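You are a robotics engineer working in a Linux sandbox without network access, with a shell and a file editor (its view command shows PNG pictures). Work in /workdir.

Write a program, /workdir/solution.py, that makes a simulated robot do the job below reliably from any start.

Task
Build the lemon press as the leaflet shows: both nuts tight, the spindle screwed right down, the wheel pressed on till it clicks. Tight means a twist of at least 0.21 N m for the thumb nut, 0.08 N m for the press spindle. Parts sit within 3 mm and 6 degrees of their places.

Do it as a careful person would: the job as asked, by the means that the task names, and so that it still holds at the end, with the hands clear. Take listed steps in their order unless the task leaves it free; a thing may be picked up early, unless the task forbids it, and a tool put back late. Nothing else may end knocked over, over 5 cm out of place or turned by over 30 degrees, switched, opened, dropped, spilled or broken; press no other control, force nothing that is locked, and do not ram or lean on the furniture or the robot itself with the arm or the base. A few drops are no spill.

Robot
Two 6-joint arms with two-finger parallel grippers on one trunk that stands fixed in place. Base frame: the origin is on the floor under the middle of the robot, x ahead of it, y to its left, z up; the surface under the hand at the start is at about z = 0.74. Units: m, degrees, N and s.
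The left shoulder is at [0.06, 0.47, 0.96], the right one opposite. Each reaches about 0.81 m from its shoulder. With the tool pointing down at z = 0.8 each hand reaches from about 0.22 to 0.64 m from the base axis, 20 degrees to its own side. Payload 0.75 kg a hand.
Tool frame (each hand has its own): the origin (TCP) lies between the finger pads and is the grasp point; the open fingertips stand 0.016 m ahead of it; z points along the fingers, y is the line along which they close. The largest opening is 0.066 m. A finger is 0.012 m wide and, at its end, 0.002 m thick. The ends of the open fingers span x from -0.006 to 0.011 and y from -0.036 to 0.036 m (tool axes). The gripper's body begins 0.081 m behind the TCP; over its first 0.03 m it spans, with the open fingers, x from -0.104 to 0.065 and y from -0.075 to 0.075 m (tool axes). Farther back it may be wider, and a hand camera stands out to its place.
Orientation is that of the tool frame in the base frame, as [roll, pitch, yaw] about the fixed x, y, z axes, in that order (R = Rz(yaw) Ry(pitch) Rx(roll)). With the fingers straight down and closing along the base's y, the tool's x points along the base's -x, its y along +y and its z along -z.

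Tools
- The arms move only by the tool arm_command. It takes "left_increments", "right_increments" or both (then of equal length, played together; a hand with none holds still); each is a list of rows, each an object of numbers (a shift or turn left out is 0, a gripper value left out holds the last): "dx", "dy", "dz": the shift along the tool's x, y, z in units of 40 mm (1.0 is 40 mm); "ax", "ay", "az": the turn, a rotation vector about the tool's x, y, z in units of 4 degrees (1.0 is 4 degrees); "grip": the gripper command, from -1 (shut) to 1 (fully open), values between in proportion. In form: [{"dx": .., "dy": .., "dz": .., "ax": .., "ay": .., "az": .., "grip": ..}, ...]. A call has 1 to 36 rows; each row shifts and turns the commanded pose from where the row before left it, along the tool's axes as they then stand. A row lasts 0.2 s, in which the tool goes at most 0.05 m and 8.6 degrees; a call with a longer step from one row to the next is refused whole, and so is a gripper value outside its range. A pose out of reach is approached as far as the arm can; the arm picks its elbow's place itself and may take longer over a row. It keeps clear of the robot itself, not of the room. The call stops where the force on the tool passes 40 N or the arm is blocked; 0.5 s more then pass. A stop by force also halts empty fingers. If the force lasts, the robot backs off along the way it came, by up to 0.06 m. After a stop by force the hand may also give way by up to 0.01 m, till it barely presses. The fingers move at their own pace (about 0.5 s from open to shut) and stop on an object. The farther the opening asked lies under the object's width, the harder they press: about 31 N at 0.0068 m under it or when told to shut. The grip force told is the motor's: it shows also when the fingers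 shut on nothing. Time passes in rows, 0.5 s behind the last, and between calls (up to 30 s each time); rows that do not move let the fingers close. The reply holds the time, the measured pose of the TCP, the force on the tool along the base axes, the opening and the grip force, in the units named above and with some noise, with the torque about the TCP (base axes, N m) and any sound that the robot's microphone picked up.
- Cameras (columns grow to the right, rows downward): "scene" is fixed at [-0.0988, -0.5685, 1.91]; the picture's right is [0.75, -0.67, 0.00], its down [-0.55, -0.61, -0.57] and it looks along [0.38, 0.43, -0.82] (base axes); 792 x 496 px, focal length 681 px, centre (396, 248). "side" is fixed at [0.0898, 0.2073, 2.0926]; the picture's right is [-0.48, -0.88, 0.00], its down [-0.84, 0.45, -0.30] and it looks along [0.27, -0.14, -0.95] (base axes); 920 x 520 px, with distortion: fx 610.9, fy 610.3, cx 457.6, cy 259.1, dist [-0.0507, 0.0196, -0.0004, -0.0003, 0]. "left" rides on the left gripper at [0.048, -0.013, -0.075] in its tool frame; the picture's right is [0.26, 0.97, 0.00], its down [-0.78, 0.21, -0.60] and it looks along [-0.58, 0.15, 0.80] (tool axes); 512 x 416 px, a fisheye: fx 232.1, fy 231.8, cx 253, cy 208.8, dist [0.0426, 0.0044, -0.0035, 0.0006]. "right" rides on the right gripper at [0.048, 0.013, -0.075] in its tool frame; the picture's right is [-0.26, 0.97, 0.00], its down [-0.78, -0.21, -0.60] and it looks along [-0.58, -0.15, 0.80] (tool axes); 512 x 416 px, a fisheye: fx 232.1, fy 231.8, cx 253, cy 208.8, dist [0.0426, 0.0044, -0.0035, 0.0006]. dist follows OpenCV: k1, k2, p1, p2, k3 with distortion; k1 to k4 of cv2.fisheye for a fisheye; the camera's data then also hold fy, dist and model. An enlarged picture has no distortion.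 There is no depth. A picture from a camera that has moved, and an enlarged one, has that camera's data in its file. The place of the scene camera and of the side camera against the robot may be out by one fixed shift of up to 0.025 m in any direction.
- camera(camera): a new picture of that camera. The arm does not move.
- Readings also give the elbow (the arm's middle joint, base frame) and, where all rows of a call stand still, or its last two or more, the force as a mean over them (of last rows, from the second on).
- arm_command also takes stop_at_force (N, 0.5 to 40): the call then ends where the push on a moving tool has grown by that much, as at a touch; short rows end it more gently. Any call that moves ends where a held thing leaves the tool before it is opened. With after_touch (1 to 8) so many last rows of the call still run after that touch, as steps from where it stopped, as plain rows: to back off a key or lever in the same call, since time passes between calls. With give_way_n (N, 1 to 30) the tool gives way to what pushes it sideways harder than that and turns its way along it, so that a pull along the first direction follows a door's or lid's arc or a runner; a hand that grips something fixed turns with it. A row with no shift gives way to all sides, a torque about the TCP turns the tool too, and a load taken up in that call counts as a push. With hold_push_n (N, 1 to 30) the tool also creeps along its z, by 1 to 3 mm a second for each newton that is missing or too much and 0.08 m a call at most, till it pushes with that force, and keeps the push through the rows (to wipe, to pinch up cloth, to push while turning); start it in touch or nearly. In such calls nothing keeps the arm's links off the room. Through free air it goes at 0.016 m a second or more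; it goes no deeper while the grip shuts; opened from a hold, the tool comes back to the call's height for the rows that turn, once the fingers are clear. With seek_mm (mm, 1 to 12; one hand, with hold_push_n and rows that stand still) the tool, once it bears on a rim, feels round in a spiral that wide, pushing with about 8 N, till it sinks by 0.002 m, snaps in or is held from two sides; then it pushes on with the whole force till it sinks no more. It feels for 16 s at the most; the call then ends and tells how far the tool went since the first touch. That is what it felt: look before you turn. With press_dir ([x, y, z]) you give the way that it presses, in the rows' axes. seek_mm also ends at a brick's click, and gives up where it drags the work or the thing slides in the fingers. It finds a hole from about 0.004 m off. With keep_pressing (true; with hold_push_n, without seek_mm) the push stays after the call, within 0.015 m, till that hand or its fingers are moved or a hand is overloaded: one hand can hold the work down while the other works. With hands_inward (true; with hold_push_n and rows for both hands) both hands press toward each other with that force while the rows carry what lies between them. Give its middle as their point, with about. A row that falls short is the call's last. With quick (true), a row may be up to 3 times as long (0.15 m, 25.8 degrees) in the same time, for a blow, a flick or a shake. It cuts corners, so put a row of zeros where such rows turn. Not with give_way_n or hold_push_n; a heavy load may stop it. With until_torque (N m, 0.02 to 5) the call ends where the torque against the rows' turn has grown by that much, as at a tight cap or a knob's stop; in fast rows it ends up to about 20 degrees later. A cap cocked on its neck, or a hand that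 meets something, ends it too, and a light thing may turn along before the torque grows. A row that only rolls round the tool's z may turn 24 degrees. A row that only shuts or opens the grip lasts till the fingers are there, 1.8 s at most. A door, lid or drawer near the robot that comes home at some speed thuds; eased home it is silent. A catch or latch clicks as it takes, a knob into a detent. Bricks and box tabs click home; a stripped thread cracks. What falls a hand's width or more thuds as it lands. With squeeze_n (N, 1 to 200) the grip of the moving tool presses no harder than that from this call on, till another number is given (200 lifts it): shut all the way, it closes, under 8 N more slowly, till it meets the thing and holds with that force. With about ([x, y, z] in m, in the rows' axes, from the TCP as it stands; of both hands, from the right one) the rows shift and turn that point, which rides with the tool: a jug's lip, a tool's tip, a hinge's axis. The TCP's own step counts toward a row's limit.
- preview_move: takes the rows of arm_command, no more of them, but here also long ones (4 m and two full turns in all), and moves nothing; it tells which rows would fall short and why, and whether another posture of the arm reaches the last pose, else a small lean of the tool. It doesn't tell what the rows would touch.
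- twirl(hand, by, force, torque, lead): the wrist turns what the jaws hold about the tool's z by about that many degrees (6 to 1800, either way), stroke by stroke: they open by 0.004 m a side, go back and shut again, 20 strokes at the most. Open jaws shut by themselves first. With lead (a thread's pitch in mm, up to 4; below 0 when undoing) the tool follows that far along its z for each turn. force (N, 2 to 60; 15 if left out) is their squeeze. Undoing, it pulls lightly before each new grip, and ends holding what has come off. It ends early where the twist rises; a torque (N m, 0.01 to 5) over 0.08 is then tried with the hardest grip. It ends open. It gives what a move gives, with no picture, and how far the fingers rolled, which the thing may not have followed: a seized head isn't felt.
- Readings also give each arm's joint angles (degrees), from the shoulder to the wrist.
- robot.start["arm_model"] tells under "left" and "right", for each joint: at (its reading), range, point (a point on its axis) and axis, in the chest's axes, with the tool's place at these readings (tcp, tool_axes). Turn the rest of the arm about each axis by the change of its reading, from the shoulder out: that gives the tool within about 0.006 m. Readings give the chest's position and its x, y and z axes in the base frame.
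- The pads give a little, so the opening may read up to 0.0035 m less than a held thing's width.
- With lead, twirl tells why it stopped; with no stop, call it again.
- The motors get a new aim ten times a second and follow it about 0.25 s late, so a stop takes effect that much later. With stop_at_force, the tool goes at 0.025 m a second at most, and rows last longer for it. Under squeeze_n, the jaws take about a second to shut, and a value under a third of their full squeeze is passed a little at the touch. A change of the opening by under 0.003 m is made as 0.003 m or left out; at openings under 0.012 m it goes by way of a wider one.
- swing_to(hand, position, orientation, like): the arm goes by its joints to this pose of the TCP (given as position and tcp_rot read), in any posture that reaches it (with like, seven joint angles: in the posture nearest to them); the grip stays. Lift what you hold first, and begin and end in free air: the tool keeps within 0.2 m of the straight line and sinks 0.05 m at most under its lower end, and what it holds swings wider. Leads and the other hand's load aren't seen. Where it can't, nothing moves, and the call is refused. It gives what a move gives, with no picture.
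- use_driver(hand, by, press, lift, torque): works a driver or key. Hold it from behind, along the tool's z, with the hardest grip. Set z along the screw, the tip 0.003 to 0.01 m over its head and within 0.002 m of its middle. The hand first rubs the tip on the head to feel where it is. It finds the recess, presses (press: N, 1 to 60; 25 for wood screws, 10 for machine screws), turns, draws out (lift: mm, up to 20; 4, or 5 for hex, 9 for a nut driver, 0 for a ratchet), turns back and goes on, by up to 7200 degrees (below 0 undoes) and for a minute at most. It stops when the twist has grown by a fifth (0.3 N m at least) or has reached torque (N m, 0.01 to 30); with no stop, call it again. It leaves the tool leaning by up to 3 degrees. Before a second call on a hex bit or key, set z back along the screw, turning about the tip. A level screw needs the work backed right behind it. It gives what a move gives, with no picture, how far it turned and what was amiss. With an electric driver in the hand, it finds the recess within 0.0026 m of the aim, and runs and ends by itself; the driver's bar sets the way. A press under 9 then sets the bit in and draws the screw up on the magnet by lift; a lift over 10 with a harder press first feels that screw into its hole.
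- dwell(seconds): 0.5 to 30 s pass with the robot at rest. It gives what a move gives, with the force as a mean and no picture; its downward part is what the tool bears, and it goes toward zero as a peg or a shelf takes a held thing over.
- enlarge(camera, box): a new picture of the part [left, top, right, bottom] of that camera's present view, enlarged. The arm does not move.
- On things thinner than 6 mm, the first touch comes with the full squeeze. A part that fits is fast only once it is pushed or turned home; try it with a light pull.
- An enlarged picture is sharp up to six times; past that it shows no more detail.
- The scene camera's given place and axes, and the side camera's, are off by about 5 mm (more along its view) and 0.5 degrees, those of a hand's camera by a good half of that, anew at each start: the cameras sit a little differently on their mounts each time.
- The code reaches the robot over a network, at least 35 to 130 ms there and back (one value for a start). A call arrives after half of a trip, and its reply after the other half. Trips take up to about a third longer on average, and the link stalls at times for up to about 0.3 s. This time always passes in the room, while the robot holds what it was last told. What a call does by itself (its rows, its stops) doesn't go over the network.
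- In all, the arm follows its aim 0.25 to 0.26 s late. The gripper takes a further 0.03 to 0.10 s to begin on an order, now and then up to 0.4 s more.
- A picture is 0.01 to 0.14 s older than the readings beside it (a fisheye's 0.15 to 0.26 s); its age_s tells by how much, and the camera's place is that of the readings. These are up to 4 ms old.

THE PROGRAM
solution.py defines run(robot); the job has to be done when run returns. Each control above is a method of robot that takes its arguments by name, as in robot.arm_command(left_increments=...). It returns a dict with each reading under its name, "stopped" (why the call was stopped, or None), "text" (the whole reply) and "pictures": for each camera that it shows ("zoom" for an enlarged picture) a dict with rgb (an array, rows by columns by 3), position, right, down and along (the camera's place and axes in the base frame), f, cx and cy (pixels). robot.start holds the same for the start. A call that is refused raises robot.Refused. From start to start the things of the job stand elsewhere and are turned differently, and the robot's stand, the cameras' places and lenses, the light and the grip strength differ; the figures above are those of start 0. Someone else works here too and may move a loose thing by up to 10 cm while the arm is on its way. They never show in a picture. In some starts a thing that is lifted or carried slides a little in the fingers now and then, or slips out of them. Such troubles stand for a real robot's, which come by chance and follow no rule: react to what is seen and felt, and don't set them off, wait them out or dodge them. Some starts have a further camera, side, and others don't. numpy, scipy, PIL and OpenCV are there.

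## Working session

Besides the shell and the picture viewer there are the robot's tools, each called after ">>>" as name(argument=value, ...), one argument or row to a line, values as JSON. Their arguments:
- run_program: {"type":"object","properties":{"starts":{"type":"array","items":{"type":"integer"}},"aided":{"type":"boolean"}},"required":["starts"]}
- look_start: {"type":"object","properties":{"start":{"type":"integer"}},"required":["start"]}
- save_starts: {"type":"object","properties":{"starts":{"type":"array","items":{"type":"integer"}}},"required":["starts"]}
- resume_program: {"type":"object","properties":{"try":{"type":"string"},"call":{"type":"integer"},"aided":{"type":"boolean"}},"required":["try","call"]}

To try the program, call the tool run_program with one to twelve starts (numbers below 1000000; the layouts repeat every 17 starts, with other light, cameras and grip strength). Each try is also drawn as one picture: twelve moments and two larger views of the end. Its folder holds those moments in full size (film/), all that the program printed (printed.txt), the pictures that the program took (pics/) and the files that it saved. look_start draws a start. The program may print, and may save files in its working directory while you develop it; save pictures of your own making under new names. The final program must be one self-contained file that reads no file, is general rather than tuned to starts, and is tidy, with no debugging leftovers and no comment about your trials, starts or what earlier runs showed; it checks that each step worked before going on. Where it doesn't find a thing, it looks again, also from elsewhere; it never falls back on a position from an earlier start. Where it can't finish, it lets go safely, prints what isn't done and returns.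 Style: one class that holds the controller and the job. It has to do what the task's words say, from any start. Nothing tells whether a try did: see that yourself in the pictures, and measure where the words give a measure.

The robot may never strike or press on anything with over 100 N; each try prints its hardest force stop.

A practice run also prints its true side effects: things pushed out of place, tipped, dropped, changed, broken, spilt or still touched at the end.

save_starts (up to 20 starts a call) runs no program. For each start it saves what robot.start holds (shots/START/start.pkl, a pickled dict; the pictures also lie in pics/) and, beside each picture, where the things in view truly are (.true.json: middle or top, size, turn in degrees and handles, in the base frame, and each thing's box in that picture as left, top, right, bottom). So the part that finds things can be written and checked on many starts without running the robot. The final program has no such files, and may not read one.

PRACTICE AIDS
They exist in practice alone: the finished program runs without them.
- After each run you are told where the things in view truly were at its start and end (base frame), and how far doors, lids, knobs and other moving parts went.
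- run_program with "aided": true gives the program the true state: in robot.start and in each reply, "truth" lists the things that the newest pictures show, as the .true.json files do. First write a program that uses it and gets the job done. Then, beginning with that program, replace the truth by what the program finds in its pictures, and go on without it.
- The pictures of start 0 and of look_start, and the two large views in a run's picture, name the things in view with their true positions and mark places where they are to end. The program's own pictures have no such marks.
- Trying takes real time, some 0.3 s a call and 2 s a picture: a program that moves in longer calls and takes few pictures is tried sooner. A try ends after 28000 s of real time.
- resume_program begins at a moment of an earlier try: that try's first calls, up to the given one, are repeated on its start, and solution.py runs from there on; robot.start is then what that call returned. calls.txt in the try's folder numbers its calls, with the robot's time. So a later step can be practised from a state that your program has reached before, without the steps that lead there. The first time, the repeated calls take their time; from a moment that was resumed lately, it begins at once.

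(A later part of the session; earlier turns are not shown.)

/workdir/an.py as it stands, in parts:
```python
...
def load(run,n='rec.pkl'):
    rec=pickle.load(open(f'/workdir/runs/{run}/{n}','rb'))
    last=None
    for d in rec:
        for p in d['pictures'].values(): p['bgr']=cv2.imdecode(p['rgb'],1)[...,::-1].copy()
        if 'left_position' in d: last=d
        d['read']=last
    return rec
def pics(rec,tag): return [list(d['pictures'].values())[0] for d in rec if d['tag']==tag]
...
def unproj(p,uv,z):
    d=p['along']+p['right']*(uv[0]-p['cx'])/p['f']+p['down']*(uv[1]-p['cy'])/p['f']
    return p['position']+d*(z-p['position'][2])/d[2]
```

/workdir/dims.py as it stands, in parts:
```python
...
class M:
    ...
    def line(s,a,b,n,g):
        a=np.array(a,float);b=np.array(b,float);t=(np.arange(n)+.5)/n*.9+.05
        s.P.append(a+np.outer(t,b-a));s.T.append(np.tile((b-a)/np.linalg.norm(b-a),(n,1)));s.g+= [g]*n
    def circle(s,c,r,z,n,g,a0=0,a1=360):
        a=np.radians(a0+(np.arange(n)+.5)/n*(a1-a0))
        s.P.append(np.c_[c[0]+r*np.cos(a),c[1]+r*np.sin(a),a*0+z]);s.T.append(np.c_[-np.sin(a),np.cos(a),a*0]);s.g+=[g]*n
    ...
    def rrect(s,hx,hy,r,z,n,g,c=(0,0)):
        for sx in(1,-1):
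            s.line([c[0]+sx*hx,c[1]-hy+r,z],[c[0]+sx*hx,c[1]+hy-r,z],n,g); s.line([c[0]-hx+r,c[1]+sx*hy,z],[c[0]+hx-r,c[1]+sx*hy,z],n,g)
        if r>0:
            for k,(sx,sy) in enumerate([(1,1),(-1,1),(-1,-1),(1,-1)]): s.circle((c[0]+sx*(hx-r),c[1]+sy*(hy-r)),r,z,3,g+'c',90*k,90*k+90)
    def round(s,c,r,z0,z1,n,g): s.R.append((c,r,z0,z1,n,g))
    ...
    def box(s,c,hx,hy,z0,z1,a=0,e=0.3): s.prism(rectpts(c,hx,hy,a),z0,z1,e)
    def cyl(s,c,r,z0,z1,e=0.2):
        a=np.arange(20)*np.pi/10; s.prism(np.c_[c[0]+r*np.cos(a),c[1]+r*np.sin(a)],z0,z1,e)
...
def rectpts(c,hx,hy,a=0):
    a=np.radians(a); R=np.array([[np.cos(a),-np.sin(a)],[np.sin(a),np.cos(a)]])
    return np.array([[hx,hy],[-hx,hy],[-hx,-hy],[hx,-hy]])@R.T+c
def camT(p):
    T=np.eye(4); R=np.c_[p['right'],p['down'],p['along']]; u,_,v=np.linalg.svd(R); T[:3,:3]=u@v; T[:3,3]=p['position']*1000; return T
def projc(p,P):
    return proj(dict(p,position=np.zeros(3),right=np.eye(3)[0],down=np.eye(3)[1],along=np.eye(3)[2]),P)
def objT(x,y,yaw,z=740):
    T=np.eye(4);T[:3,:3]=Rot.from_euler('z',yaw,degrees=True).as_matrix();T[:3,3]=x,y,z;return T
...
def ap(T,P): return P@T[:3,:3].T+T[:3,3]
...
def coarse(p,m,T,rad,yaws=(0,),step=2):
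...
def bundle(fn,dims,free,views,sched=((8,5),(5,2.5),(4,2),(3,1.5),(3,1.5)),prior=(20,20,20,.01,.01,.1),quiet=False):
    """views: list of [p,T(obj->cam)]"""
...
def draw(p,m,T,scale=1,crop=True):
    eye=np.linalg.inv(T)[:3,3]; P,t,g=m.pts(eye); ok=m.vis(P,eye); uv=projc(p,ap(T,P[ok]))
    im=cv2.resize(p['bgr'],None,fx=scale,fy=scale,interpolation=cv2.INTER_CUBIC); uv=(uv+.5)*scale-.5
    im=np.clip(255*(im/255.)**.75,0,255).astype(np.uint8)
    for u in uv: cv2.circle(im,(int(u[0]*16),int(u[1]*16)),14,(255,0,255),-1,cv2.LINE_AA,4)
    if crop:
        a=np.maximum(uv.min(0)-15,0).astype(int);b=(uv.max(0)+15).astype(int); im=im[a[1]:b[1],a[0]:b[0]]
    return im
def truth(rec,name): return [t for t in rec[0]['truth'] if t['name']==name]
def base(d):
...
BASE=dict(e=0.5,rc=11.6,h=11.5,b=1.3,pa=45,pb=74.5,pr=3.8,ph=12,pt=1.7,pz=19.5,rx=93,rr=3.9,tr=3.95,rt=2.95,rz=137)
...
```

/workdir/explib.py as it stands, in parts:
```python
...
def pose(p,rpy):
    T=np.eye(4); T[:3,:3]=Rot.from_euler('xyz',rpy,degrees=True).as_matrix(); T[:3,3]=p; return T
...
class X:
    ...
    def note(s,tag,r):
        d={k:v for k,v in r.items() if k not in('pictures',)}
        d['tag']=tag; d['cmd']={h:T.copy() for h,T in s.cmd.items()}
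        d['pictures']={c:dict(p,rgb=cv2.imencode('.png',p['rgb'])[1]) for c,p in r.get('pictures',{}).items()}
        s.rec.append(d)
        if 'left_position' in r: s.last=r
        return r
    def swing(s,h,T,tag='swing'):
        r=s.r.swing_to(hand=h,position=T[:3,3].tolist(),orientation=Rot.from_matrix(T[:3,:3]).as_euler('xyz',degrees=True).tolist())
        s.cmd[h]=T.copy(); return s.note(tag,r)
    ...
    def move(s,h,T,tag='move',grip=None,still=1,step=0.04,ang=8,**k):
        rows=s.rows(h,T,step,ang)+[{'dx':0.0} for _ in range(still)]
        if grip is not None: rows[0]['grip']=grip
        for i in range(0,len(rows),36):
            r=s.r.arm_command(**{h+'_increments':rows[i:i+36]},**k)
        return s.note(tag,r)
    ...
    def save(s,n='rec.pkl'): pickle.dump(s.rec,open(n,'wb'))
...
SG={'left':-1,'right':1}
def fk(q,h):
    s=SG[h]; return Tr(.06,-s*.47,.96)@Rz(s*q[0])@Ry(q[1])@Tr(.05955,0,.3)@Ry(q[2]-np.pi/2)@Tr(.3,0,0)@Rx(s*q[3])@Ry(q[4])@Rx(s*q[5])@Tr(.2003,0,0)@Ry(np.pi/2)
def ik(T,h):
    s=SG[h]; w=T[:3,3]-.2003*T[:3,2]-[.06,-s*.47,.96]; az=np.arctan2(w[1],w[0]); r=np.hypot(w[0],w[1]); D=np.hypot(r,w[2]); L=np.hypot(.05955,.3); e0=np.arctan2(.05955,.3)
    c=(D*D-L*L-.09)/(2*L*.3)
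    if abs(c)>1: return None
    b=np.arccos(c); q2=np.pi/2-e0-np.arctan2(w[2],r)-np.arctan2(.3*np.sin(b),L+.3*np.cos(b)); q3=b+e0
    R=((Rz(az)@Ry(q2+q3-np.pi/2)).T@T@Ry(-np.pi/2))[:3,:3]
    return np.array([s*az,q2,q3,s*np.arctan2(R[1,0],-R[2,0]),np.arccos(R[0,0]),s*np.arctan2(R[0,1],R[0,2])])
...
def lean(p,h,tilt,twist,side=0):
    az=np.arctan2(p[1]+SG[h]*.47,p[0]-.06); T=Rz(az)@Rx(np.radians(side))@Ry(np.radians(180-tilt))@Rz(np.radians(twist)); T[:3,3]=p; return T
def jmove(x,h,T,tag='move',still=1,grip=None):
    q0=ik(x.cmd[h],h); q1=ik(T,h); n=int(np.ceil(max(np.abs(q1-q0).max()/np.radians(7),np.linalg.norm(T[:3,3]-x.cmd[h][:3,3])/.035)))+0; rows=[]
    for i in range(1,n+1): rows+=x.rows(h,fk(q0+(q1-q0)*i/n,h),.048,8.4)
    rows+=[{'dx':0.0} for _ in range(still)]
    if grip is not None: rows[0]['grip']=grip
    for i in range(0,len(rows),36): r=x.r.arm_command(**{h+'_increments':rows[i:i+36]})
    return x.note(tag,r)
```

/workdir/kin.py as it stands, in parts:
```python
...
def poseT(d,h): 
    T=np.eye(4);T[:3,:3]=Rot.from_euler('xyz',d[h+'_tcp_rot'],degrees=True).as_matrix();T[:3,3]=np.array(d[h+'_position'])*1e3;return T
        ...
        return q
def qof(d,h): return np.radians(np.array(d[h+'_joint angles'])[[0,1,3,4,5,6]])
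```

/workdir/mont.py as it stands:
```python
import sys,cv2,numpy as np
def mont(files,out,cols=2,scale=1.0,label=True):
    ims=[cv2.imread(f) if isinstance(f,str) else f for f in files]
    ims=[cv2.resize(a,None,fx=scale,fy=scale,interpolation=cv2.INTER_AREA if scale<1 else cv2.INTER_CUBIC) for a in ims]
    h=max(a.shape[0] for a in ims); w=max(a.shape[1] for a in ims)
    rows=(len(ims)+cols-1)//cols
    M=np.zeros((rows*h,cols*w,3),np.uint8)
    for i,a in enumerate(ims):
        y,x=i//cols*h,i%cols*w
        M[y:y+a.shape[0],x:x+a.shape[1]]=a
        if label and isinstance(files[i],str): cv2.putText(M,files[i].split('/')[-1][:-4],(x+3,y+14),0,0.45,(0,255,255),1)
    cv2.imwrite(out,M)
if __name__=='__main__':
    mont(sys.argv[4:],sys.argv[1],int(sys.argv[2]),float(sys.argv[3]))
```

View /workdir/v/a.png

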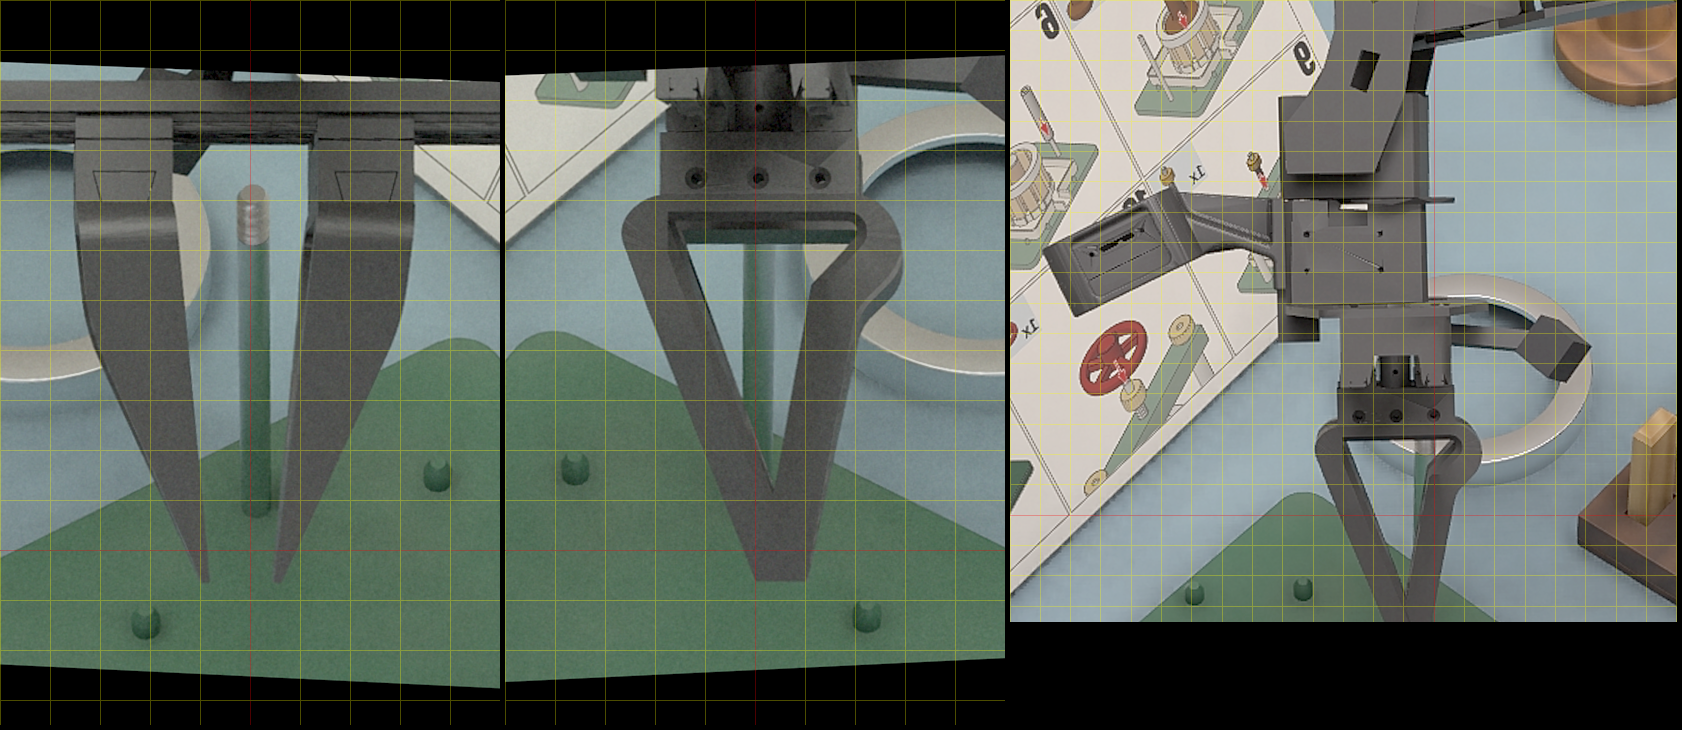

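```bash
cd /workdir
cat > t8.py <<'E'
from dims import *
import json
def lp(run,n):
    j=json.load(open(f'runs/{run}/pics/{n}.json')); p={k:(np.array(v) if isinstance(v,list) else v) for k,v in j.items()}; p['bgr']=cv2.imread(f'runs/{run}/pics/{n}.png'); return p
Z={}
for i in range(1,15):
    p=lp('002_start9',f'{i:03d}_zoom')
    for n in('beam','nuts','spindle','wheel','base'):
        q=cv2.imread(f'runs/002_start9/{n}.png')
        if q.shape==p['bgr'].shape and np.abs(q.astype(int)-p['bgr']).mean()<3: Z[n]=p
def at(p,uv,z): return unproj(p,np.array(uv)/.9,z/1000)*1000
def cT(p): return np.linalg.inv(camT(p))
rec=load('004_start9'); b=truth(rec,'press base')[0]; print(b['centre'],[k for k in b])
pb=pics(rec,'scene_base')[0]; yaw=[v for k,v in b.items() if 'turn' in k or 'yaw' in k][0]; yaw=yaw if np.isscalar(yaw) else yaw[-1]
T0=cT(pb)@objT(b['centre'][0]*1e3,b['centre'][1]*1e3,yaw); v=[[pb,coarse(pb,base(BASE),T0,60,(-1,0,1))]]; bundle(base,BASE,[],v)
W=camT(pb)@v[0][1]; print('base seen at',W[:3,3]); sh=np.r_[np.array(b['centre'][:2])*1e3,740]-W[:3,3]
for p in Z.values(): p['position']=p['position']+sh/1000
def beam(d):
    m=M(); m.rrect(d['x'],d['y'],0,d['h'],14,'t'); m.rrect(d['x'],d['y'],0,0,14,'b'); m.box((0,0),d['x'],d['y'],0,d['h'])
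    for q in rectpts((0,0),d['x'],d['y']): m.line([*q,0],[*q,d['h']],3,'v')
    for x,r in((-d['s'],d['r']),(0,d['R']),(d['s'],d['r'])): m.circle((x,0),r,d['h'],16,'h')
    return m
def nut(d):
    m=M(); m.circle((0,0),d['t'],d['h'],30,'t'); m.circle((0,0),d['r'],d['h'],16,'t'); m.circle((0,0),d['R']-.3,d['b'],30,'b'); m.round((0,0),d['R'],3,10,5,'s'); m.cyl((0,0),d['R']-.6,d['b'],d['h']); return m
def wheel(d):
    m=M(); m.circle((0,0),d['t'],d['H'],30,'t'); m.round((0,0),d['r'],12,24,6,'s'); m.cyl((0,0),d['r']-.5,0,d['H']); m.circle((0,0),d['r'],0.5,30,'t')
    m.circle((0,0),d['R'],d['z'],40,'o',d['a']+100,d['a']+260);m.circle((0,0),d['R'],d['z2'],40,'o',d['a']-80,d['a']+80); m.circle((0,0),d['i'],d['z'],40,'i',d['a']-80,d['a']+80); m.circle((0,0),d['i'],d['z2'],40,'i',d['a']+100,d['a']+260);return m
def spin(d):
    m=M(); m.round((0,0),d['R'],1.5,d['h']-1.5,8,'c'); m.cyl((0,0),d['R']-.6,0,d['h']); m.circle((0,0),d['R']-.5,d['h'],30,'c'); m.circle((0,0),d['R']-.5,0,30,'c')
    m.round((0,0),d['r'],d['h'],d['H']-1,8,'s'); m.circle((0,0),d['r']-.3,d['H'],20,'s'); m.cyl((0,0),d['r']-.5,0,d['H']); m.round((0,0),d['t'],-d['L']+5,-3,30,'t'); return m
ims=[]
p=Z['beam']; a=at(p,(938-713,944-892),756); c=at(p,(1186-713,1247-892),756); print('holes',np.linalg.norm(a-c)); D=dict(x=105,y=12,h=16,s=93,r=4.5,R=6.2)
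v=[[p,cT(p)@objT(*(a+c)[:2]/2,np.degrees(np.arctan2(*(a-c)[1::-1])))]]; D=bundle(beam,D,list(D),v,sched=((14,9),(8,5),(5,2.5),(4,2),(3,1.5)),prior=(9,9,1,.003,.003,.1)); ims.append(draw(p,beam(D),v[0][1]))
p=Z['nuts']; D=dict(t=13,h=12,r=4,R=14,b=1); v=[[p,cT(p)@objT(*at(p,uv,752)[:2],0)] for uv in((291,1032-892),(381,1187-892))]
print([np.linalg.norm(at(p,(225,1052-892),748)-at(p,(362,1040-892),748))])
D=bundle(nut,D,list(D),v,sched=((14,9),(8,5),(5,2.5),(4,2),(3,1.5)),prior=(9,9,1,.003,.003,.1)); ims+=[draw(p,nut(D),w[1],2) for w in v]
p=Z['wheel']; c=at(p,(1074-713,622-446),766); e=p['position']*1e3-c; print('wheel',np.linalg.norm(at(p,(873-713,672-446),745)-at(p,(1270-713,695-446),745)),np.linalg.norm(at(p,(1017-713,622-446),766)-at(p,(1131-713,626-446),766)),c,at(p,(1071-713,686-446),745))
D=dict(t=9.5,H=26,r=10.5,R=37,z=7,z2=3,i=29,a=np.degrees(np.arctan2(e[1],e[0]))); v=[[p,cT(p)@objT(*c[:2],0)]]
D=bundle(wheel,D,list(D)[:-1],v,sched=((20,14),(14,9),(8,5),(5,2.5),(4,2),(3,1.5)),prior=(9,9,1,.003,.003,.1)); ims.append(draw(p,wheel(D),v[0][1]))
p=Z['spindle']; a=at(p,(256,551-446),757); c=at(p,(455,805-446),745); print('spindle',np.linalg.norm(a-c)); z=(a-c)/np.linalg.norm(a-c); x=np.cross([0,0,1],z); x/=np.linalg.norm(x); T=np.eye(4); T[:3,:3]=np.c_[x,np.cross(z,x),z]; T[:3,3]=at(p,(317,628-446),753)
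D=dict(R=13,h=13,r=4.5,H=25,t=5.5,L=48); v=[[p,cT(p)@T]]; D=bundle(spin,D,list(D),v,sched=((14,9),(8,5),(5,2.5),(4,2),(3,1.5)),prior=(2,1,2,.05,.05,.001)); ims.append(draw(p,spin(D),v[0][1],2)); W=camT(p)@v[0][1]; print(W)
# flat view of the spindle in its own frame
u=np.arange(-60,35,.1);w=np.arange(-20,20,.1);U,V=np.meshgrid(u,w); los=np.linalg.inv(v[0][1])[:3,3]; s=np.array([-los[1],los[0],0]); s/=np.linalg.norm(s)
m=projc(p,ap(v[0][1],U[...,None]*[0,0,1]+V[...,None]*s)).astype(np.float32); im=cv2.remap(p['bgr'],m[...,0],m[...,1],cv2.INTER_CUBIC); o=im.copy()
for g in range(-60,40,5): cv2.line(o,((g+60)*10,0),((g+60)*10,999),(0,0,255) if g==0 else (0,255,255)); cv2.line(o,(0,(g+20)*10),(999,(g+20)*10),(0,255,255))
cv2.imwrite('v/b.png',cv2.addWeighted(im,.8,o,.2,0))
mont(ims,'v/a.png',3,.8)
E
python3 t8.py
```

```text
[0.45, 0.054, 0.808] ['name', 'centre', 'size', 'yaw', 'tilt', 'foot_top_z']

rms [0.21] [301]
base seen at [432.1594  45.3015 729.1411]
holes 186.75869389932947
x=107.76(0.31) y=14.94(0.07) h=19.96(0.18) s=92.80(0.29) r=4.58(0.08) R=6.58(0.12)
rms [0.08] [141]
[np.float64(30.6837456087153)]
t=14.00(0.06) h=11.53(1.36) r=4.31(0.05) R=15.04(0.06) b=1.58(1.38)
rms [0.19, 0.21] [71, 69]
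wheel 84.05689580481905 23.70298347578861 [ 400.021  -356.1169  766.    ] [ 399.8006 -357.0247  745.    ]
t=11.08(0.07) H=24.87(0.24) r=12.00(0.06) R=34.47(0.12) z=9.65(0.25) z2=0.74(0.24) i=33.37(0.09)
rms [0.28] [184]
spindle 72.73799643209966
R=14.09(0.06) h=13.19(0.12) r=4.99(0.08) H=25.59(0.13) t=6.24(0.05) L=48.00(2.00)
rms [0.15] [108]
[[  -0.9997    0.0022   -0.026   601.0808]
 [  -0.0261   -0.1514    0.9881 -389.2173]
 [  -0.0018    0.9885    0.1514  752.5058]
 [   0.        0.        0.        1.    ]]
```

View /workdir/v/a.png

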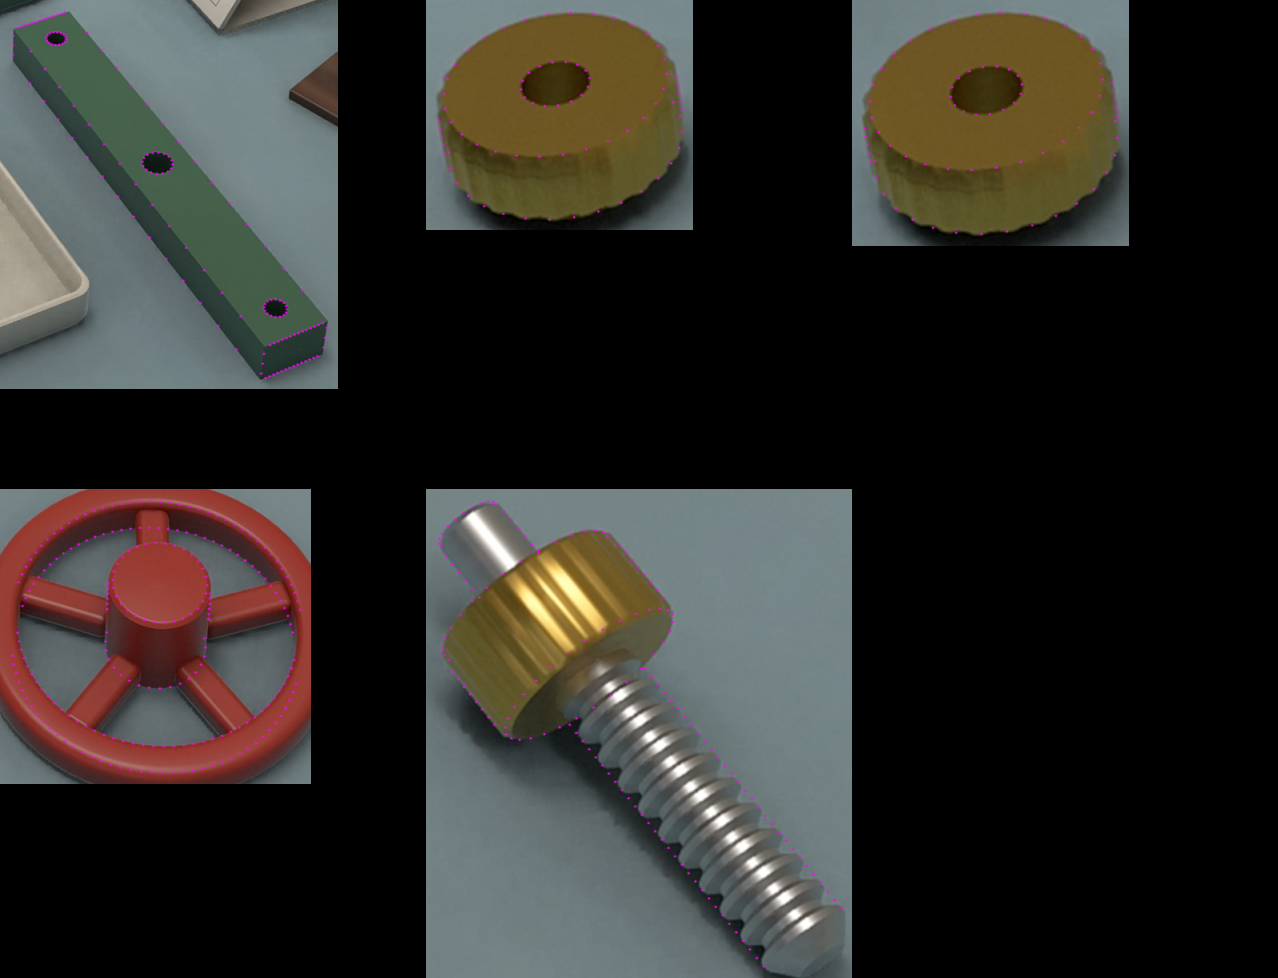

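View /workdir/v/b.png

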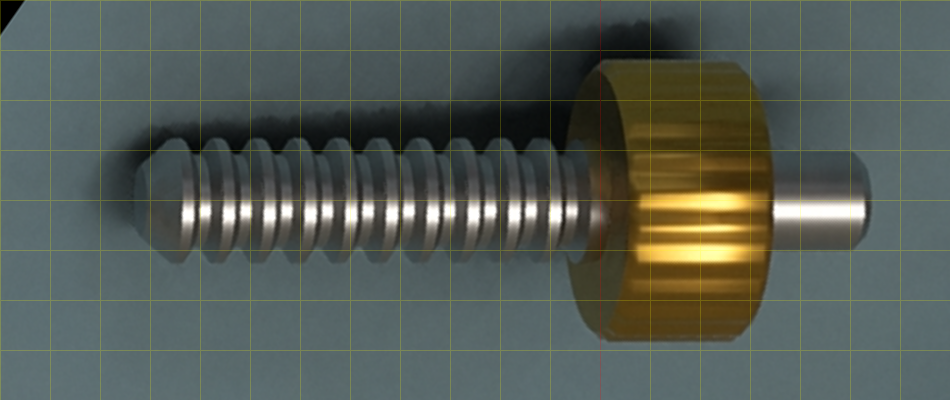

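```bash
cd /workdir
python3 - <<'E'
import pickle,numpy as np
from kin import *
for s in range(17):
    st=pickle.load(open(f'shots/{s}/start.pkl','rb')); P=st['pictures']
    out=[]
    for h in('left','right'):
        T=poseT(st,h); p=P[h]; m=np.linalg.inv(T)@camT(p); out.append((m[:3,3].round(1),np.degrees(Rot.from_matrix(m[:3,:3]).as_rotvec()).round(1)))
    if s<8: print(s,P['scene']['rgb'].shape,round(P['scene']['f']),P['scene'].get('model'),P['left']['rgb'].shape,round(P['left']['f']),P['left'].get('model'),*out[0],*out[1])
print(P['left'].keys(),P['scene'].keys())
for run in('008_start5','008_start13'):
    rec=load(run)
    for h in('left','right'):
        D=[d for d in rec if d['tag']==h+'_cal']; A=[];b=[]
        for d in D:
            T=poseT(d['read'],h); C=camT(d['pictures'][h]); A.append(np.c_[T[:3,:3],np.eye(3)]); b.append(C[:3,3]-T[:3,3])
        A=np.vstack(A);b=np.hstack(b); x=np.linalg.lstsq(A,b,rcond=None)[0]; print(run,h,x,np.abs(A@x-b).max(),(A@x-b).std(),[d['pictures'][h]['age_s'] for d in D[:3]])
E
```

```text
0 (496, 792, 3) 681 None (416, 512, 3) 232 fisheye [ 50.5 -13.6 -73.6] [-31.1 -24.   72.4] [ 47.5  12.9 -75. ] [-25.7 -33.4 100.9]
1 (496, 792, 3) 580 None (416, 512, 3) 232 fisheye [ 47.7 -15.  -74. ] [-31.2 -24.   72.3] [ 48.4  13.4 -74.8] [-25.7 -33.3 100.7]
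2 (496, 792, 3) 476 None (416, 512, 3) 232 fisheye [ 48.4 -11.3 -74.3] [-31.2 -24.   72.5] [ 48.   12.8 -74.9] [-25.7 -33.3 100.8]
3 (496, 792, 3) 612 None (416, 512, 3) 232 fisheye [ 46.4 -12.9 -73.9] [-31.2 -23.9  72.5] [ 48.6  12.9 -74.8] [-25.7 -33.3 100.8]
4 (496, 792, 3) 681 None (416, 512, 3) 232 fisheye [ 50.7 -12.6 -73.6] [-31.2 -23.9  72.5] [ 47.6  12.8 -74.9] [-25.6 -33.3 100.9]
5 (496, 792, 3) 681 None (416, 512, 3) 232 fisheye [ 49.9 -14.2 -73.6] [-31.1 -24.   72.4] [ 47.5  13.  -75. ] [-25.6 -33.4 100.7]
6 (496, 792, 3) 605 None (416, 512, 3) 232 fisheye [ 47.8 -11.5 -74. ] [-31.1 -24.1  72.5] [ 48.3  12.4 -74.9] [-25.7 -33.5 100.9]
7 (496, 792, 3) 681 None (416, 512, 3) 232 fisheye [ 49.9 -14.2 -73.7] [-31.2 -24.   72.4] [ 47.8  13.4 -74.9] [-25.7 -33.4 100.8]
dict_keys(['position', 'right', 'down', 'along', 'f', 'cx', 'cy', 'fy', 'dist', 'model', 'age_s', 'rgb']) dict_keys(['position', 'right', 'down', 'along', 'f', 'cx', 'cy', 'age_s', 'rgb'])
008_start5 left [ 48.2248 -12.8356 -74.682   -1.7177  -1.5217  -0.9504] 0.4011399210366875 0.1536197944154017 [0.191, 0.19, 0.195]
008_start5 right [ 48.237   12.7895 -74.7888   0.4531   0.46     0.1354] 0.4325951744537093 0.1566878429605811 [0.242, 0.237, 0.225]
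008_start13 left [ 48.1811 -12.7277 -74.7271   0.7511   1.5036  -0.7732] 0.6601821457288821 0.1684375910843553 [0.242, 0.236, 0.239]
008_start13 right [ 48.2148  12.7884 -74.6472  -0.1703  -0.4045   0.149 ] 0.44741975979830784 0.15712986406135568 [0.217, 0.213, 0.202]
```

```bash
cd /workdir && cat > t9.py <<'E'
from an import *
import explib as E
# stiffness from force readings + friction law
def jac(q,h):
    F=E.fk(q,h); J=np.zeros((6,6))
    for i in range(6):
        d=np.zeros(6); d[i]=1e-6; G=E.fk(q+d,h); J[:3,i]=(G[:3,3]-F[:3,3])/1e-6; J[3:,i]=Rot.from_matrix(G[:3,:3]@F[:3,:3].T).as_rotvec()/1e-6
    return J
def grav(q):
    a=q[1]; b=q[1]+q[2]-np.pi/2
    F=E.fk(np.r_[0,q[1:]],'right'); z=F[:3,2]; x=F[:3,0]
    return np.array([.05955*np.cos(a)+.3*np.sin(a),.3*np.cos(b),z[0]*.2,x[0]*.1,1])
import matplotlib; matplotlib.use('Agg'); import matplotlib.pyplot as plt
fig,ax=plt.subplots(4,6,figsize=(18,11))
for k,(run,h) in enumerate([('008_start5','left'),('008_start13','right')]):
    rec=load(run); D=[d for d in rec if 'left_position' in d]; R=[]
    for a,d in zip(D,D[1:]):
        if d['tag'] not in('pre','small','move'): continue
        q=np.radians(np.array(d[h+'_joint angles'])[[0,1,3,4,5,6]]); q0=np.radians(np.array(a[h+'_joint angles'])[[0,1,3,4,5,6]])
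        c=E.ik(d['cmd'][h],h); c0=E.ik(a['cmd'][h],h)
        if np.abs(c-c0).max()<1e-6: continue
        tau=jac(q,h).T@np.r_[d[h+'_force'],d[h+'_ft_torque']]
        R.append(np.r_[np.degrees(c-q),np.degrees(q-q0),tau,grav(q)])
    R=np.array(R)
    for j in range(6):
        ax[2*k,j].scatter(R[:,j],R[:,12+j],c=np.sign(R[:,6+j]),s=8,cmap='coolwarm'); ax[2*k,j].set_title(f'{h} j{j} tau vs e')
        g=[R[:,18]+R[:,19],R[:,18]+.55*R[:,19]+.2*R[:,20],R[:,19]+.3*R[:,20],R[:,21],R[:,20],R[:,21]][j]; m=np.abs(R[:,6+j])>.3
        ax[2*k+1,j].scatter(g[m],R[m,j],c=np.clip(R[m,6+j],-8,8),s=10,cmap='coolwarm'); ax[2*k+1,j].set_title('e vs load')
plt.tight_layout(); plt.savefig('v/a.png',dpi=80)
E
python3 t9.py
```

```text
Traceback (most recent call last):
  File "/workdir/t9.py", line 13, in <module>
    import matplotlib; matplotlib.use('Agg'); import matplotlib.pyplot as plt
    ^^^^^^^^^^^^^^^^^
ModuleNotFoundError: No module named 'matplotlib'
```

```bash
cd /workdir && cat > plot.py <<'E'
import cv2,numpy as np
def scat(x,y,c=None,t='',W=260,H=200):
    im=np.full((H,W,3),255,np.uint8); x=np.asarray(x,float);y=np.asarray(y,float)
    if len(x)==0: return im
    a,b,p,q=x.min(),x.max()+1e-9,y.min(),y.max()+1e-9
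    for i in range(len(x)):
        v=0 if c is None else float(np.clip(c[i],-1,1)); col=(int(128-127*v),60,int(128+127*v))
        cv2.circle(im,(int(36+(x[i]-a)/(b-a)*(W-44)),int(H-18-(y[i]-p)/(q-p)*(H-38))),2,col,-1)
    for s,o in((t,(40,11)),(f'{q:.2f}',(0,22)),(f'{p:.2f}',(0,H-16)),(f'{a:.2f}',(30,H-3)),(f'{b:.2f}',(W-40,H-3))): cv2.putText(im,s,o,0,.36,(0,0,0),1)
    cv2.rectangle(im,(0,0),(W-1,H-1),(200,200,200)); return im
E
python3 - <<'E'
s=open('/workdir/t9.py').read()
s=s.replace("import matplotlib; matplotlib.use('Agg'); import matplotlib.pyplot as plt\nfig,ax=plt.subplots(4,6,figsize=(18,11))","from plot import scat\nims=[None]*24")
s=s.replace("ax[2*k,j].scatter(R[:,j],R[:,12+j],c=np.sign(R[:,6+j]),s=8,cmap='coolwarm'); ax[2*k,j].set_title(f'{h} j{j} tau vs e')","ims[12*k+j]=scat(R[:,j],R[:,12+j],np.sign(R[:,6+j]),f'{h} j{j} tau vs e')")
s=s.replace("ax[2*k+1,j].scatter(g[m],R[m,j],c=np.clip(R[m,6+j],-8,8),s=10,cmap='coolwarm'); ax[2*k+1,j].set_title('e vs load')","ims[12*k+6+j]=scat(g[m],R[m,j],R[m,6+j]/4,'e vs load')")
s=s.replace("plt.tight_layout(); plt.savefig('v/a.png',dpi=80)","mont(ims,'v/a.png',6)")
open('/workdir/t9.py','w').write(s)
E
python3 t9.py
```

```text
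(no output)
```

View /workdir/v/a.png

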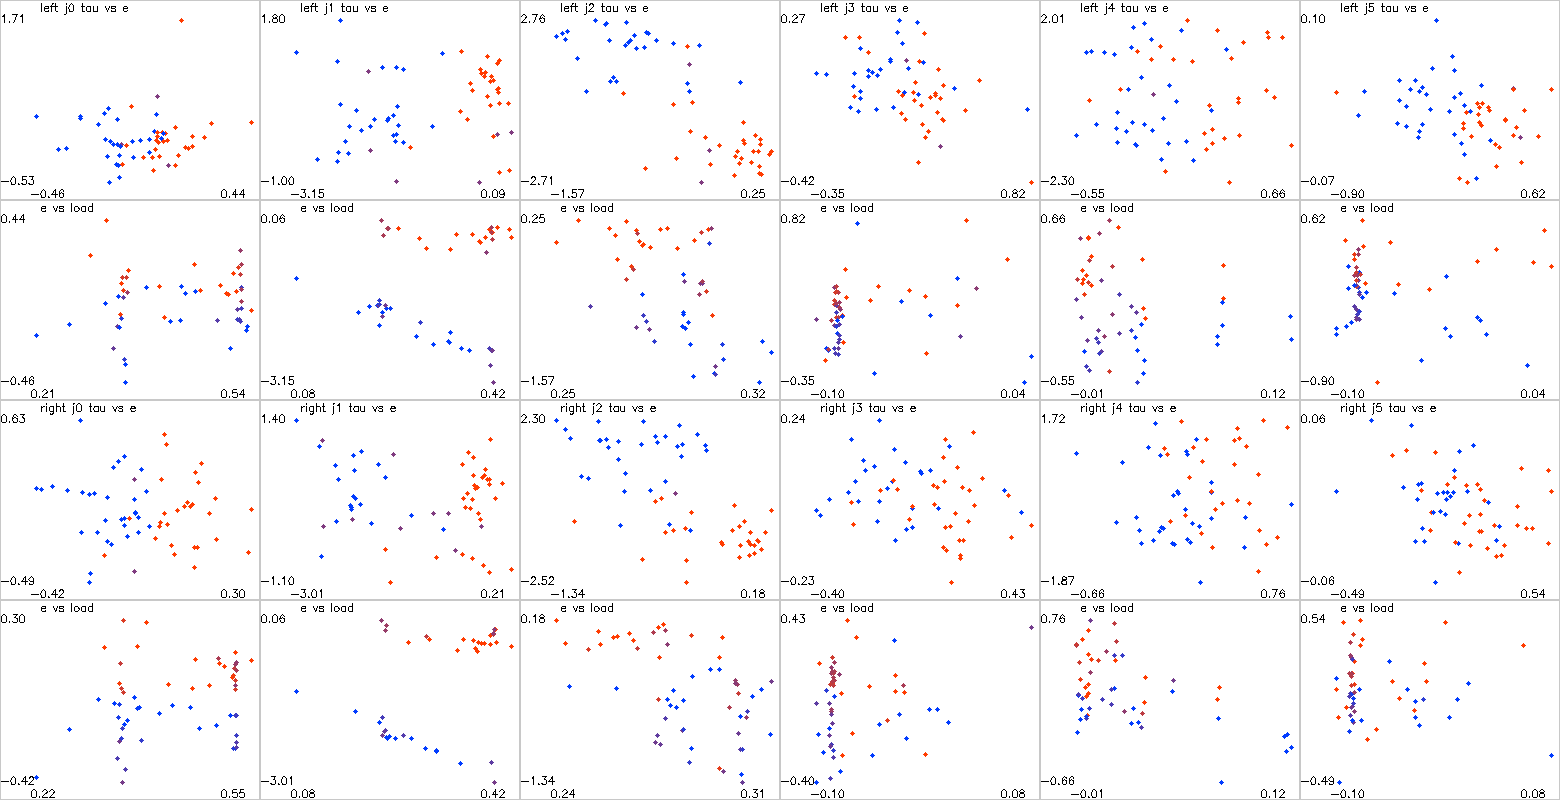

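```bash
cd /workdir && cat > exp4.py <<'E'
def run(robot):
    x=X(robot); t0=time.time()
    park=lambda h: lean([.27,-SG[h]*.47,1.02],h,0,0)
    try:
        for h in SG: x.swing(h,park(h))
        for h,T in (('left',lean([.38,.04,.95],'left',5,30)),('right',lean([.38,-.1,.95],'right',30,0))):
            jmove(x,h,T,still=3); q=ik(T,h); amp=np.radians([.06,.22,.12,.08,.08,.08])
            for s in [1]*10+[-1]*20+[1]*20:
                q=q+amp*s; x.move(h,fk(q,h),'tri',still=0)
            for i in range(3): x.note('dw',robot.dwell(seconds=1))
            for j in range(3):
                a=np.zeros(6); a[j]=amp[j]*2
                for s in [-1]*8+[1]*8:
                    q=q+a*s; x.move(h,fk(q,h),'one',still=0)
            T=fk(q,h)
            for dz in [-.002]*8+[.002]*16+[-.002]*16:
                T=T.copy(); T[2,3]+=dz; x.move(h,T,'z',still=0)
            jmove(x,h,park(h))
    finally:
        x.save(); print(time.time()-t0)
E
cat explib.py exp4.py > solution.py
```

```text
(no output)
```

>>> run_program(
  starts=[5],
  aided=true,
)

```text
start 5: the program ran to its end; ended at 256 s after 288 calls; force stops 0; side effects: none; picture: runs/009_start5/film.png
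truly, at the start (base frame, m): press base middle [0.446, 0.052, 0.808], turned -87.0 degrees; juice pan middle [0.362, -0.186, 0.75], turned -92.0 degrees; stave middle [0.355, 0.379, 0.777], turned -90.0 degrees; stave middle [0.355, 0.345, 0.777], turned -90.0 degrees; stave middle [0.354, 0.311, 0.777], turned -90.0 degrees; stave middle [0.354, 0.277, 0.777], turned -90.0 degrees; stave middle [0.354, 0.243, 0.777], turned -90.0 degrees; stave middle [0.407, 0.379, 0.777], turned -90.0 degrees; stave middle [0.407, 0.345, 0.777], turned -90.0 degrees; stave middle [0.406, 0.311, 0.777], turned -90.0 degrees; stave middle [0.406, 0.277, 0.777], turned -90.0 degrees; stave middle [0.406, 0.243, 0.777], turned -90.0 degrees; spacer tube middle [0.666, -0.169, 0.792], turned -90.0 degrees; spacer tube middle [0.666, -0.224, 0.792], turned -90.0 degrees; hoop middle [0.506, 0.256, 0.747], turned 83.0 degrees; press ram middle [0.567, 0.446, 0.774], turned 46.0 degrees
truly, at the end (base frame, m): press base middle [0.446, 0.052, 0.808], turned -87.0 degrees; juice pan middle [0.362, -0.186, 0.75], turned -92.0 degrees; stave middle [0.355, 0.379, 0.777], turned -90.0 degrees; stave middle [0.355, 0.345, 0.777], turned -90.0 degrees; stave middle [0.354, 0.311, 0.777], turned -90.0 degrees; stave middle [0.354, 0.277, 0.777], turned -90.0 degrees; stave middle [0.354, 0.243, 0.777], turned -90.0 degrees; stave middle [0.407, 0.379, 0.777], turned -90.0 degrees; stave middle [0.407, 0.345, 0.777], turned -90.0 degrees; stave middle [0.406, 0.311, 0.777], turned -90.0 degrees; stave middle [0.406, 0.277, 0.777], turned -90.0 degrees; stave middle [0.406, 0.243, 0.777], turned -90.0 degrees; spacer tube middle [0.666, -0.169, 0.792], turned -90.0 degrees; spacer tube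 middle [0.666, -0.224, 0.792], turned -90.0 degrees; hoop middle [0.506, 0.256, 0.747], turned 83.0 degrees; press ram middle [0.567, 0.446, 0.774], turned 46.0 degrees
185.49350476264954
```

```bash
cd /workdir && cat > t10.py <<'E'
from an import *
import explib as E
from plot import scat
rec=load('009_start5'); ims=[]
for h in('left','right'):
    for tag in('tri','z'):
        D=[d for d in rec if d['tag']==tag]; n=len(D)//2; D=D[:n] if h=='left' else D[n:]
        c=np.degrees([E.ik(d['cmd'][h],h) for d in D]); q=np.degrees([E.ik(E.pose(d[h+'_position'],d[h+'_tcp_rot']),h) for d in D])
        for j in range(6): ims.append(scat(c[:,j]-c[0,j],q[:,j]-c[0,j],np.linspace(-1,1,n),f'{h} {tag} j{j}'))
mont(ims,'v/a.png',6)
D=[d for d in rec if d['tag']=='one'][:48]
for d in D[:20]: print(np.degrees(E.ik(d['cmd']['left'],'left')).round(2),d['left_joint angles'],d['left_position'],d['time_s'])
for d in rec:
    if d['tag']=='dw': print(d['left_position'],d['right_position'])
E
python3 t10.py
```

```text
[ 53.82  36.83  61.06   0.8   81.31 -29.2 ] [53.9, 37.6, 0.0, 61.2, 0.6, 81.4, -29.2] [0.368, 0.0434, 0.9161] 55.3
[ 53.7   36.83  61.06   0.8   81.31 -29.2 ] [53.9, 37.6, 0.0, 61.2, 0.6, 81.4, -29.2] [0.3683, 0.0436, 0.916] 56.1
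[ 53.58  36.83  61.06   0.8   81.31 -29.2 ] [53.7, 37.6, 0.0, 61.2, 0.6, 81.4, -29.3] [0.3694, 0.0446, 0.916] 57.0
[ 53.46  36.83  61.06   0.8   81.31 -29.2 ] [53.6, 37.6, 0.0, 61.2, 0.7, 81.3, -29.3] [0.3705, 0.0448, 0.9159] 57.8
[ 53.34  36.83  61.06   0.8   81.31 -29.2 ] [53.5, 37.6, 0.0, 61.2, 0.8, 81.3, -29.3] [0.371, 0.0453, 0.9156] 58.6
[ 53.22  36.83  61.06   0.8   81.31 -29.2 ] [53.3, 37.6, 0.0, 61.2, 0.8, 81.3, -29.3] [0.3723, 0.0462, 0.9154] 59.4
[ 53.1   36.83  61.06   0.8   81.31 -29.2 ] [53.1, 37.6, 0.0, 61.3, 0.8, 81.2, -29.4] [0.3736, 0.0469, 0.9152] 60.2
[ 52.98  36.83  61.06   0.8   81.31 -29.2 ] [53.1, 37.6, 0.0, 61.3, 0.8, 81.2, -29.4] [0.374, 0.0473, 0.915] 61.1
[ 53.1   36.83  61.06   0.8   81.31 -29.2 ] [53.1, 37.6, 0.0, 61.4, 0.8, 81.2, -29.4] [0.3741, 0.048, 0.9146] 61.9
[ 53.22  36.83  61.06   0.8   81.31 -29.2 ] [53.1, 37.6, 0.0, 61.4, 0.8, 81.2, -29.4] [0.374, 0.0481, 0.9144] 62.7
[ 53.34  36.83  61.06   0.8   81.31 -29.2 ] [53.2, 37.7, 0.0, 61.4, 0.8, 81.2, -29.4] [0.3729, 0.0471, 0.9142] 63.5
[ 53.46  36.83  61.06   0.8   81.31 -29.2 ] [53.2, 37.7, 0.0, 61.4, 0.8, 81.2, -29.4] [0.3728, 0.0471, 0.914] 64.4
[ 53.58  36.83  61.06   0.8   81.31 -29.2 ] [53.5, 37.7, 0.0, 61.4, 0.8, 81.2, -29.1] [0.3708, 0.0459, 0.914] 65.2
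[ 53.7   36.83  61.06   0.8   81.31 -29.2 ] [53.7, 37.7, 0.0, 61.4, 0.7, 81.2, -29.1] [0.3688, 0.045, 0.9137] 66.1
[ 53.82  36.83  61.06   0.8   81.31 -29.2 ] [53.8, 37.7, 0.0, 61.4, 0.7, 81.2, -29.1] [0.3683, 0.0446, 0.9138] 66.9
[ 53.94  36.83  61.06   0.8   81.31 -29.2 ] [53.9, 37.7, 0.0, 61.4, 0.7, 81.3, -29.1] [0.3677, 0.0442, 0.9138] 67.7
[ 53.94  36.39  61.06   0.8   81.31 -29.2 ] [53.9, 37.7, 0.0, 61.4, 0.7, 81.4, -29.1] [0.3674, 0.0444, 0.9139] 68.6
[ 53.94  35.95  61.06   0.8   81.31 -29.2 ] [53.9, 37.7, 0.0, 61.4, 0.7, 81.4, -29.1] [0.3674, 0.0444, 0.914] 69.4
[ 53.94  35.51  61.06   0.8   81.31 -29.2 ] [53.9, 37.7, 0.0, 61.4, 0.7, 81.4, -29.1] [0.3674, 0.0443, 0.9141] 70.2
[ 53.94  35.07  61.06   0.8   81.31 -29.2 ] [53.9, 37.7, 0.0, 61.3, 0.7, 81.5, -29.1] [0.3673, 0.0443, 0.9145] 71.0
[0.3684, 0.0435, 0.9174] [0.2694, -0.4699, 1.0163]
[0.3682, 0.0435, 0.9171] [0.2693, -0.4699, 1.0163]
[0.3681, 0.0435, 0.9169] [0.2693, -0.4699, 1.0164]
[0.2697, 0.4684, 1.0157] [0.3685, -0.1034, 0.9202]
[0.2697, 0.4684, 1.0157] [0.3683, -0.1036, 0.9197]
[0.2696, 0.4684, 1.0158] [0.3679, -0.1036, 0.919]
```

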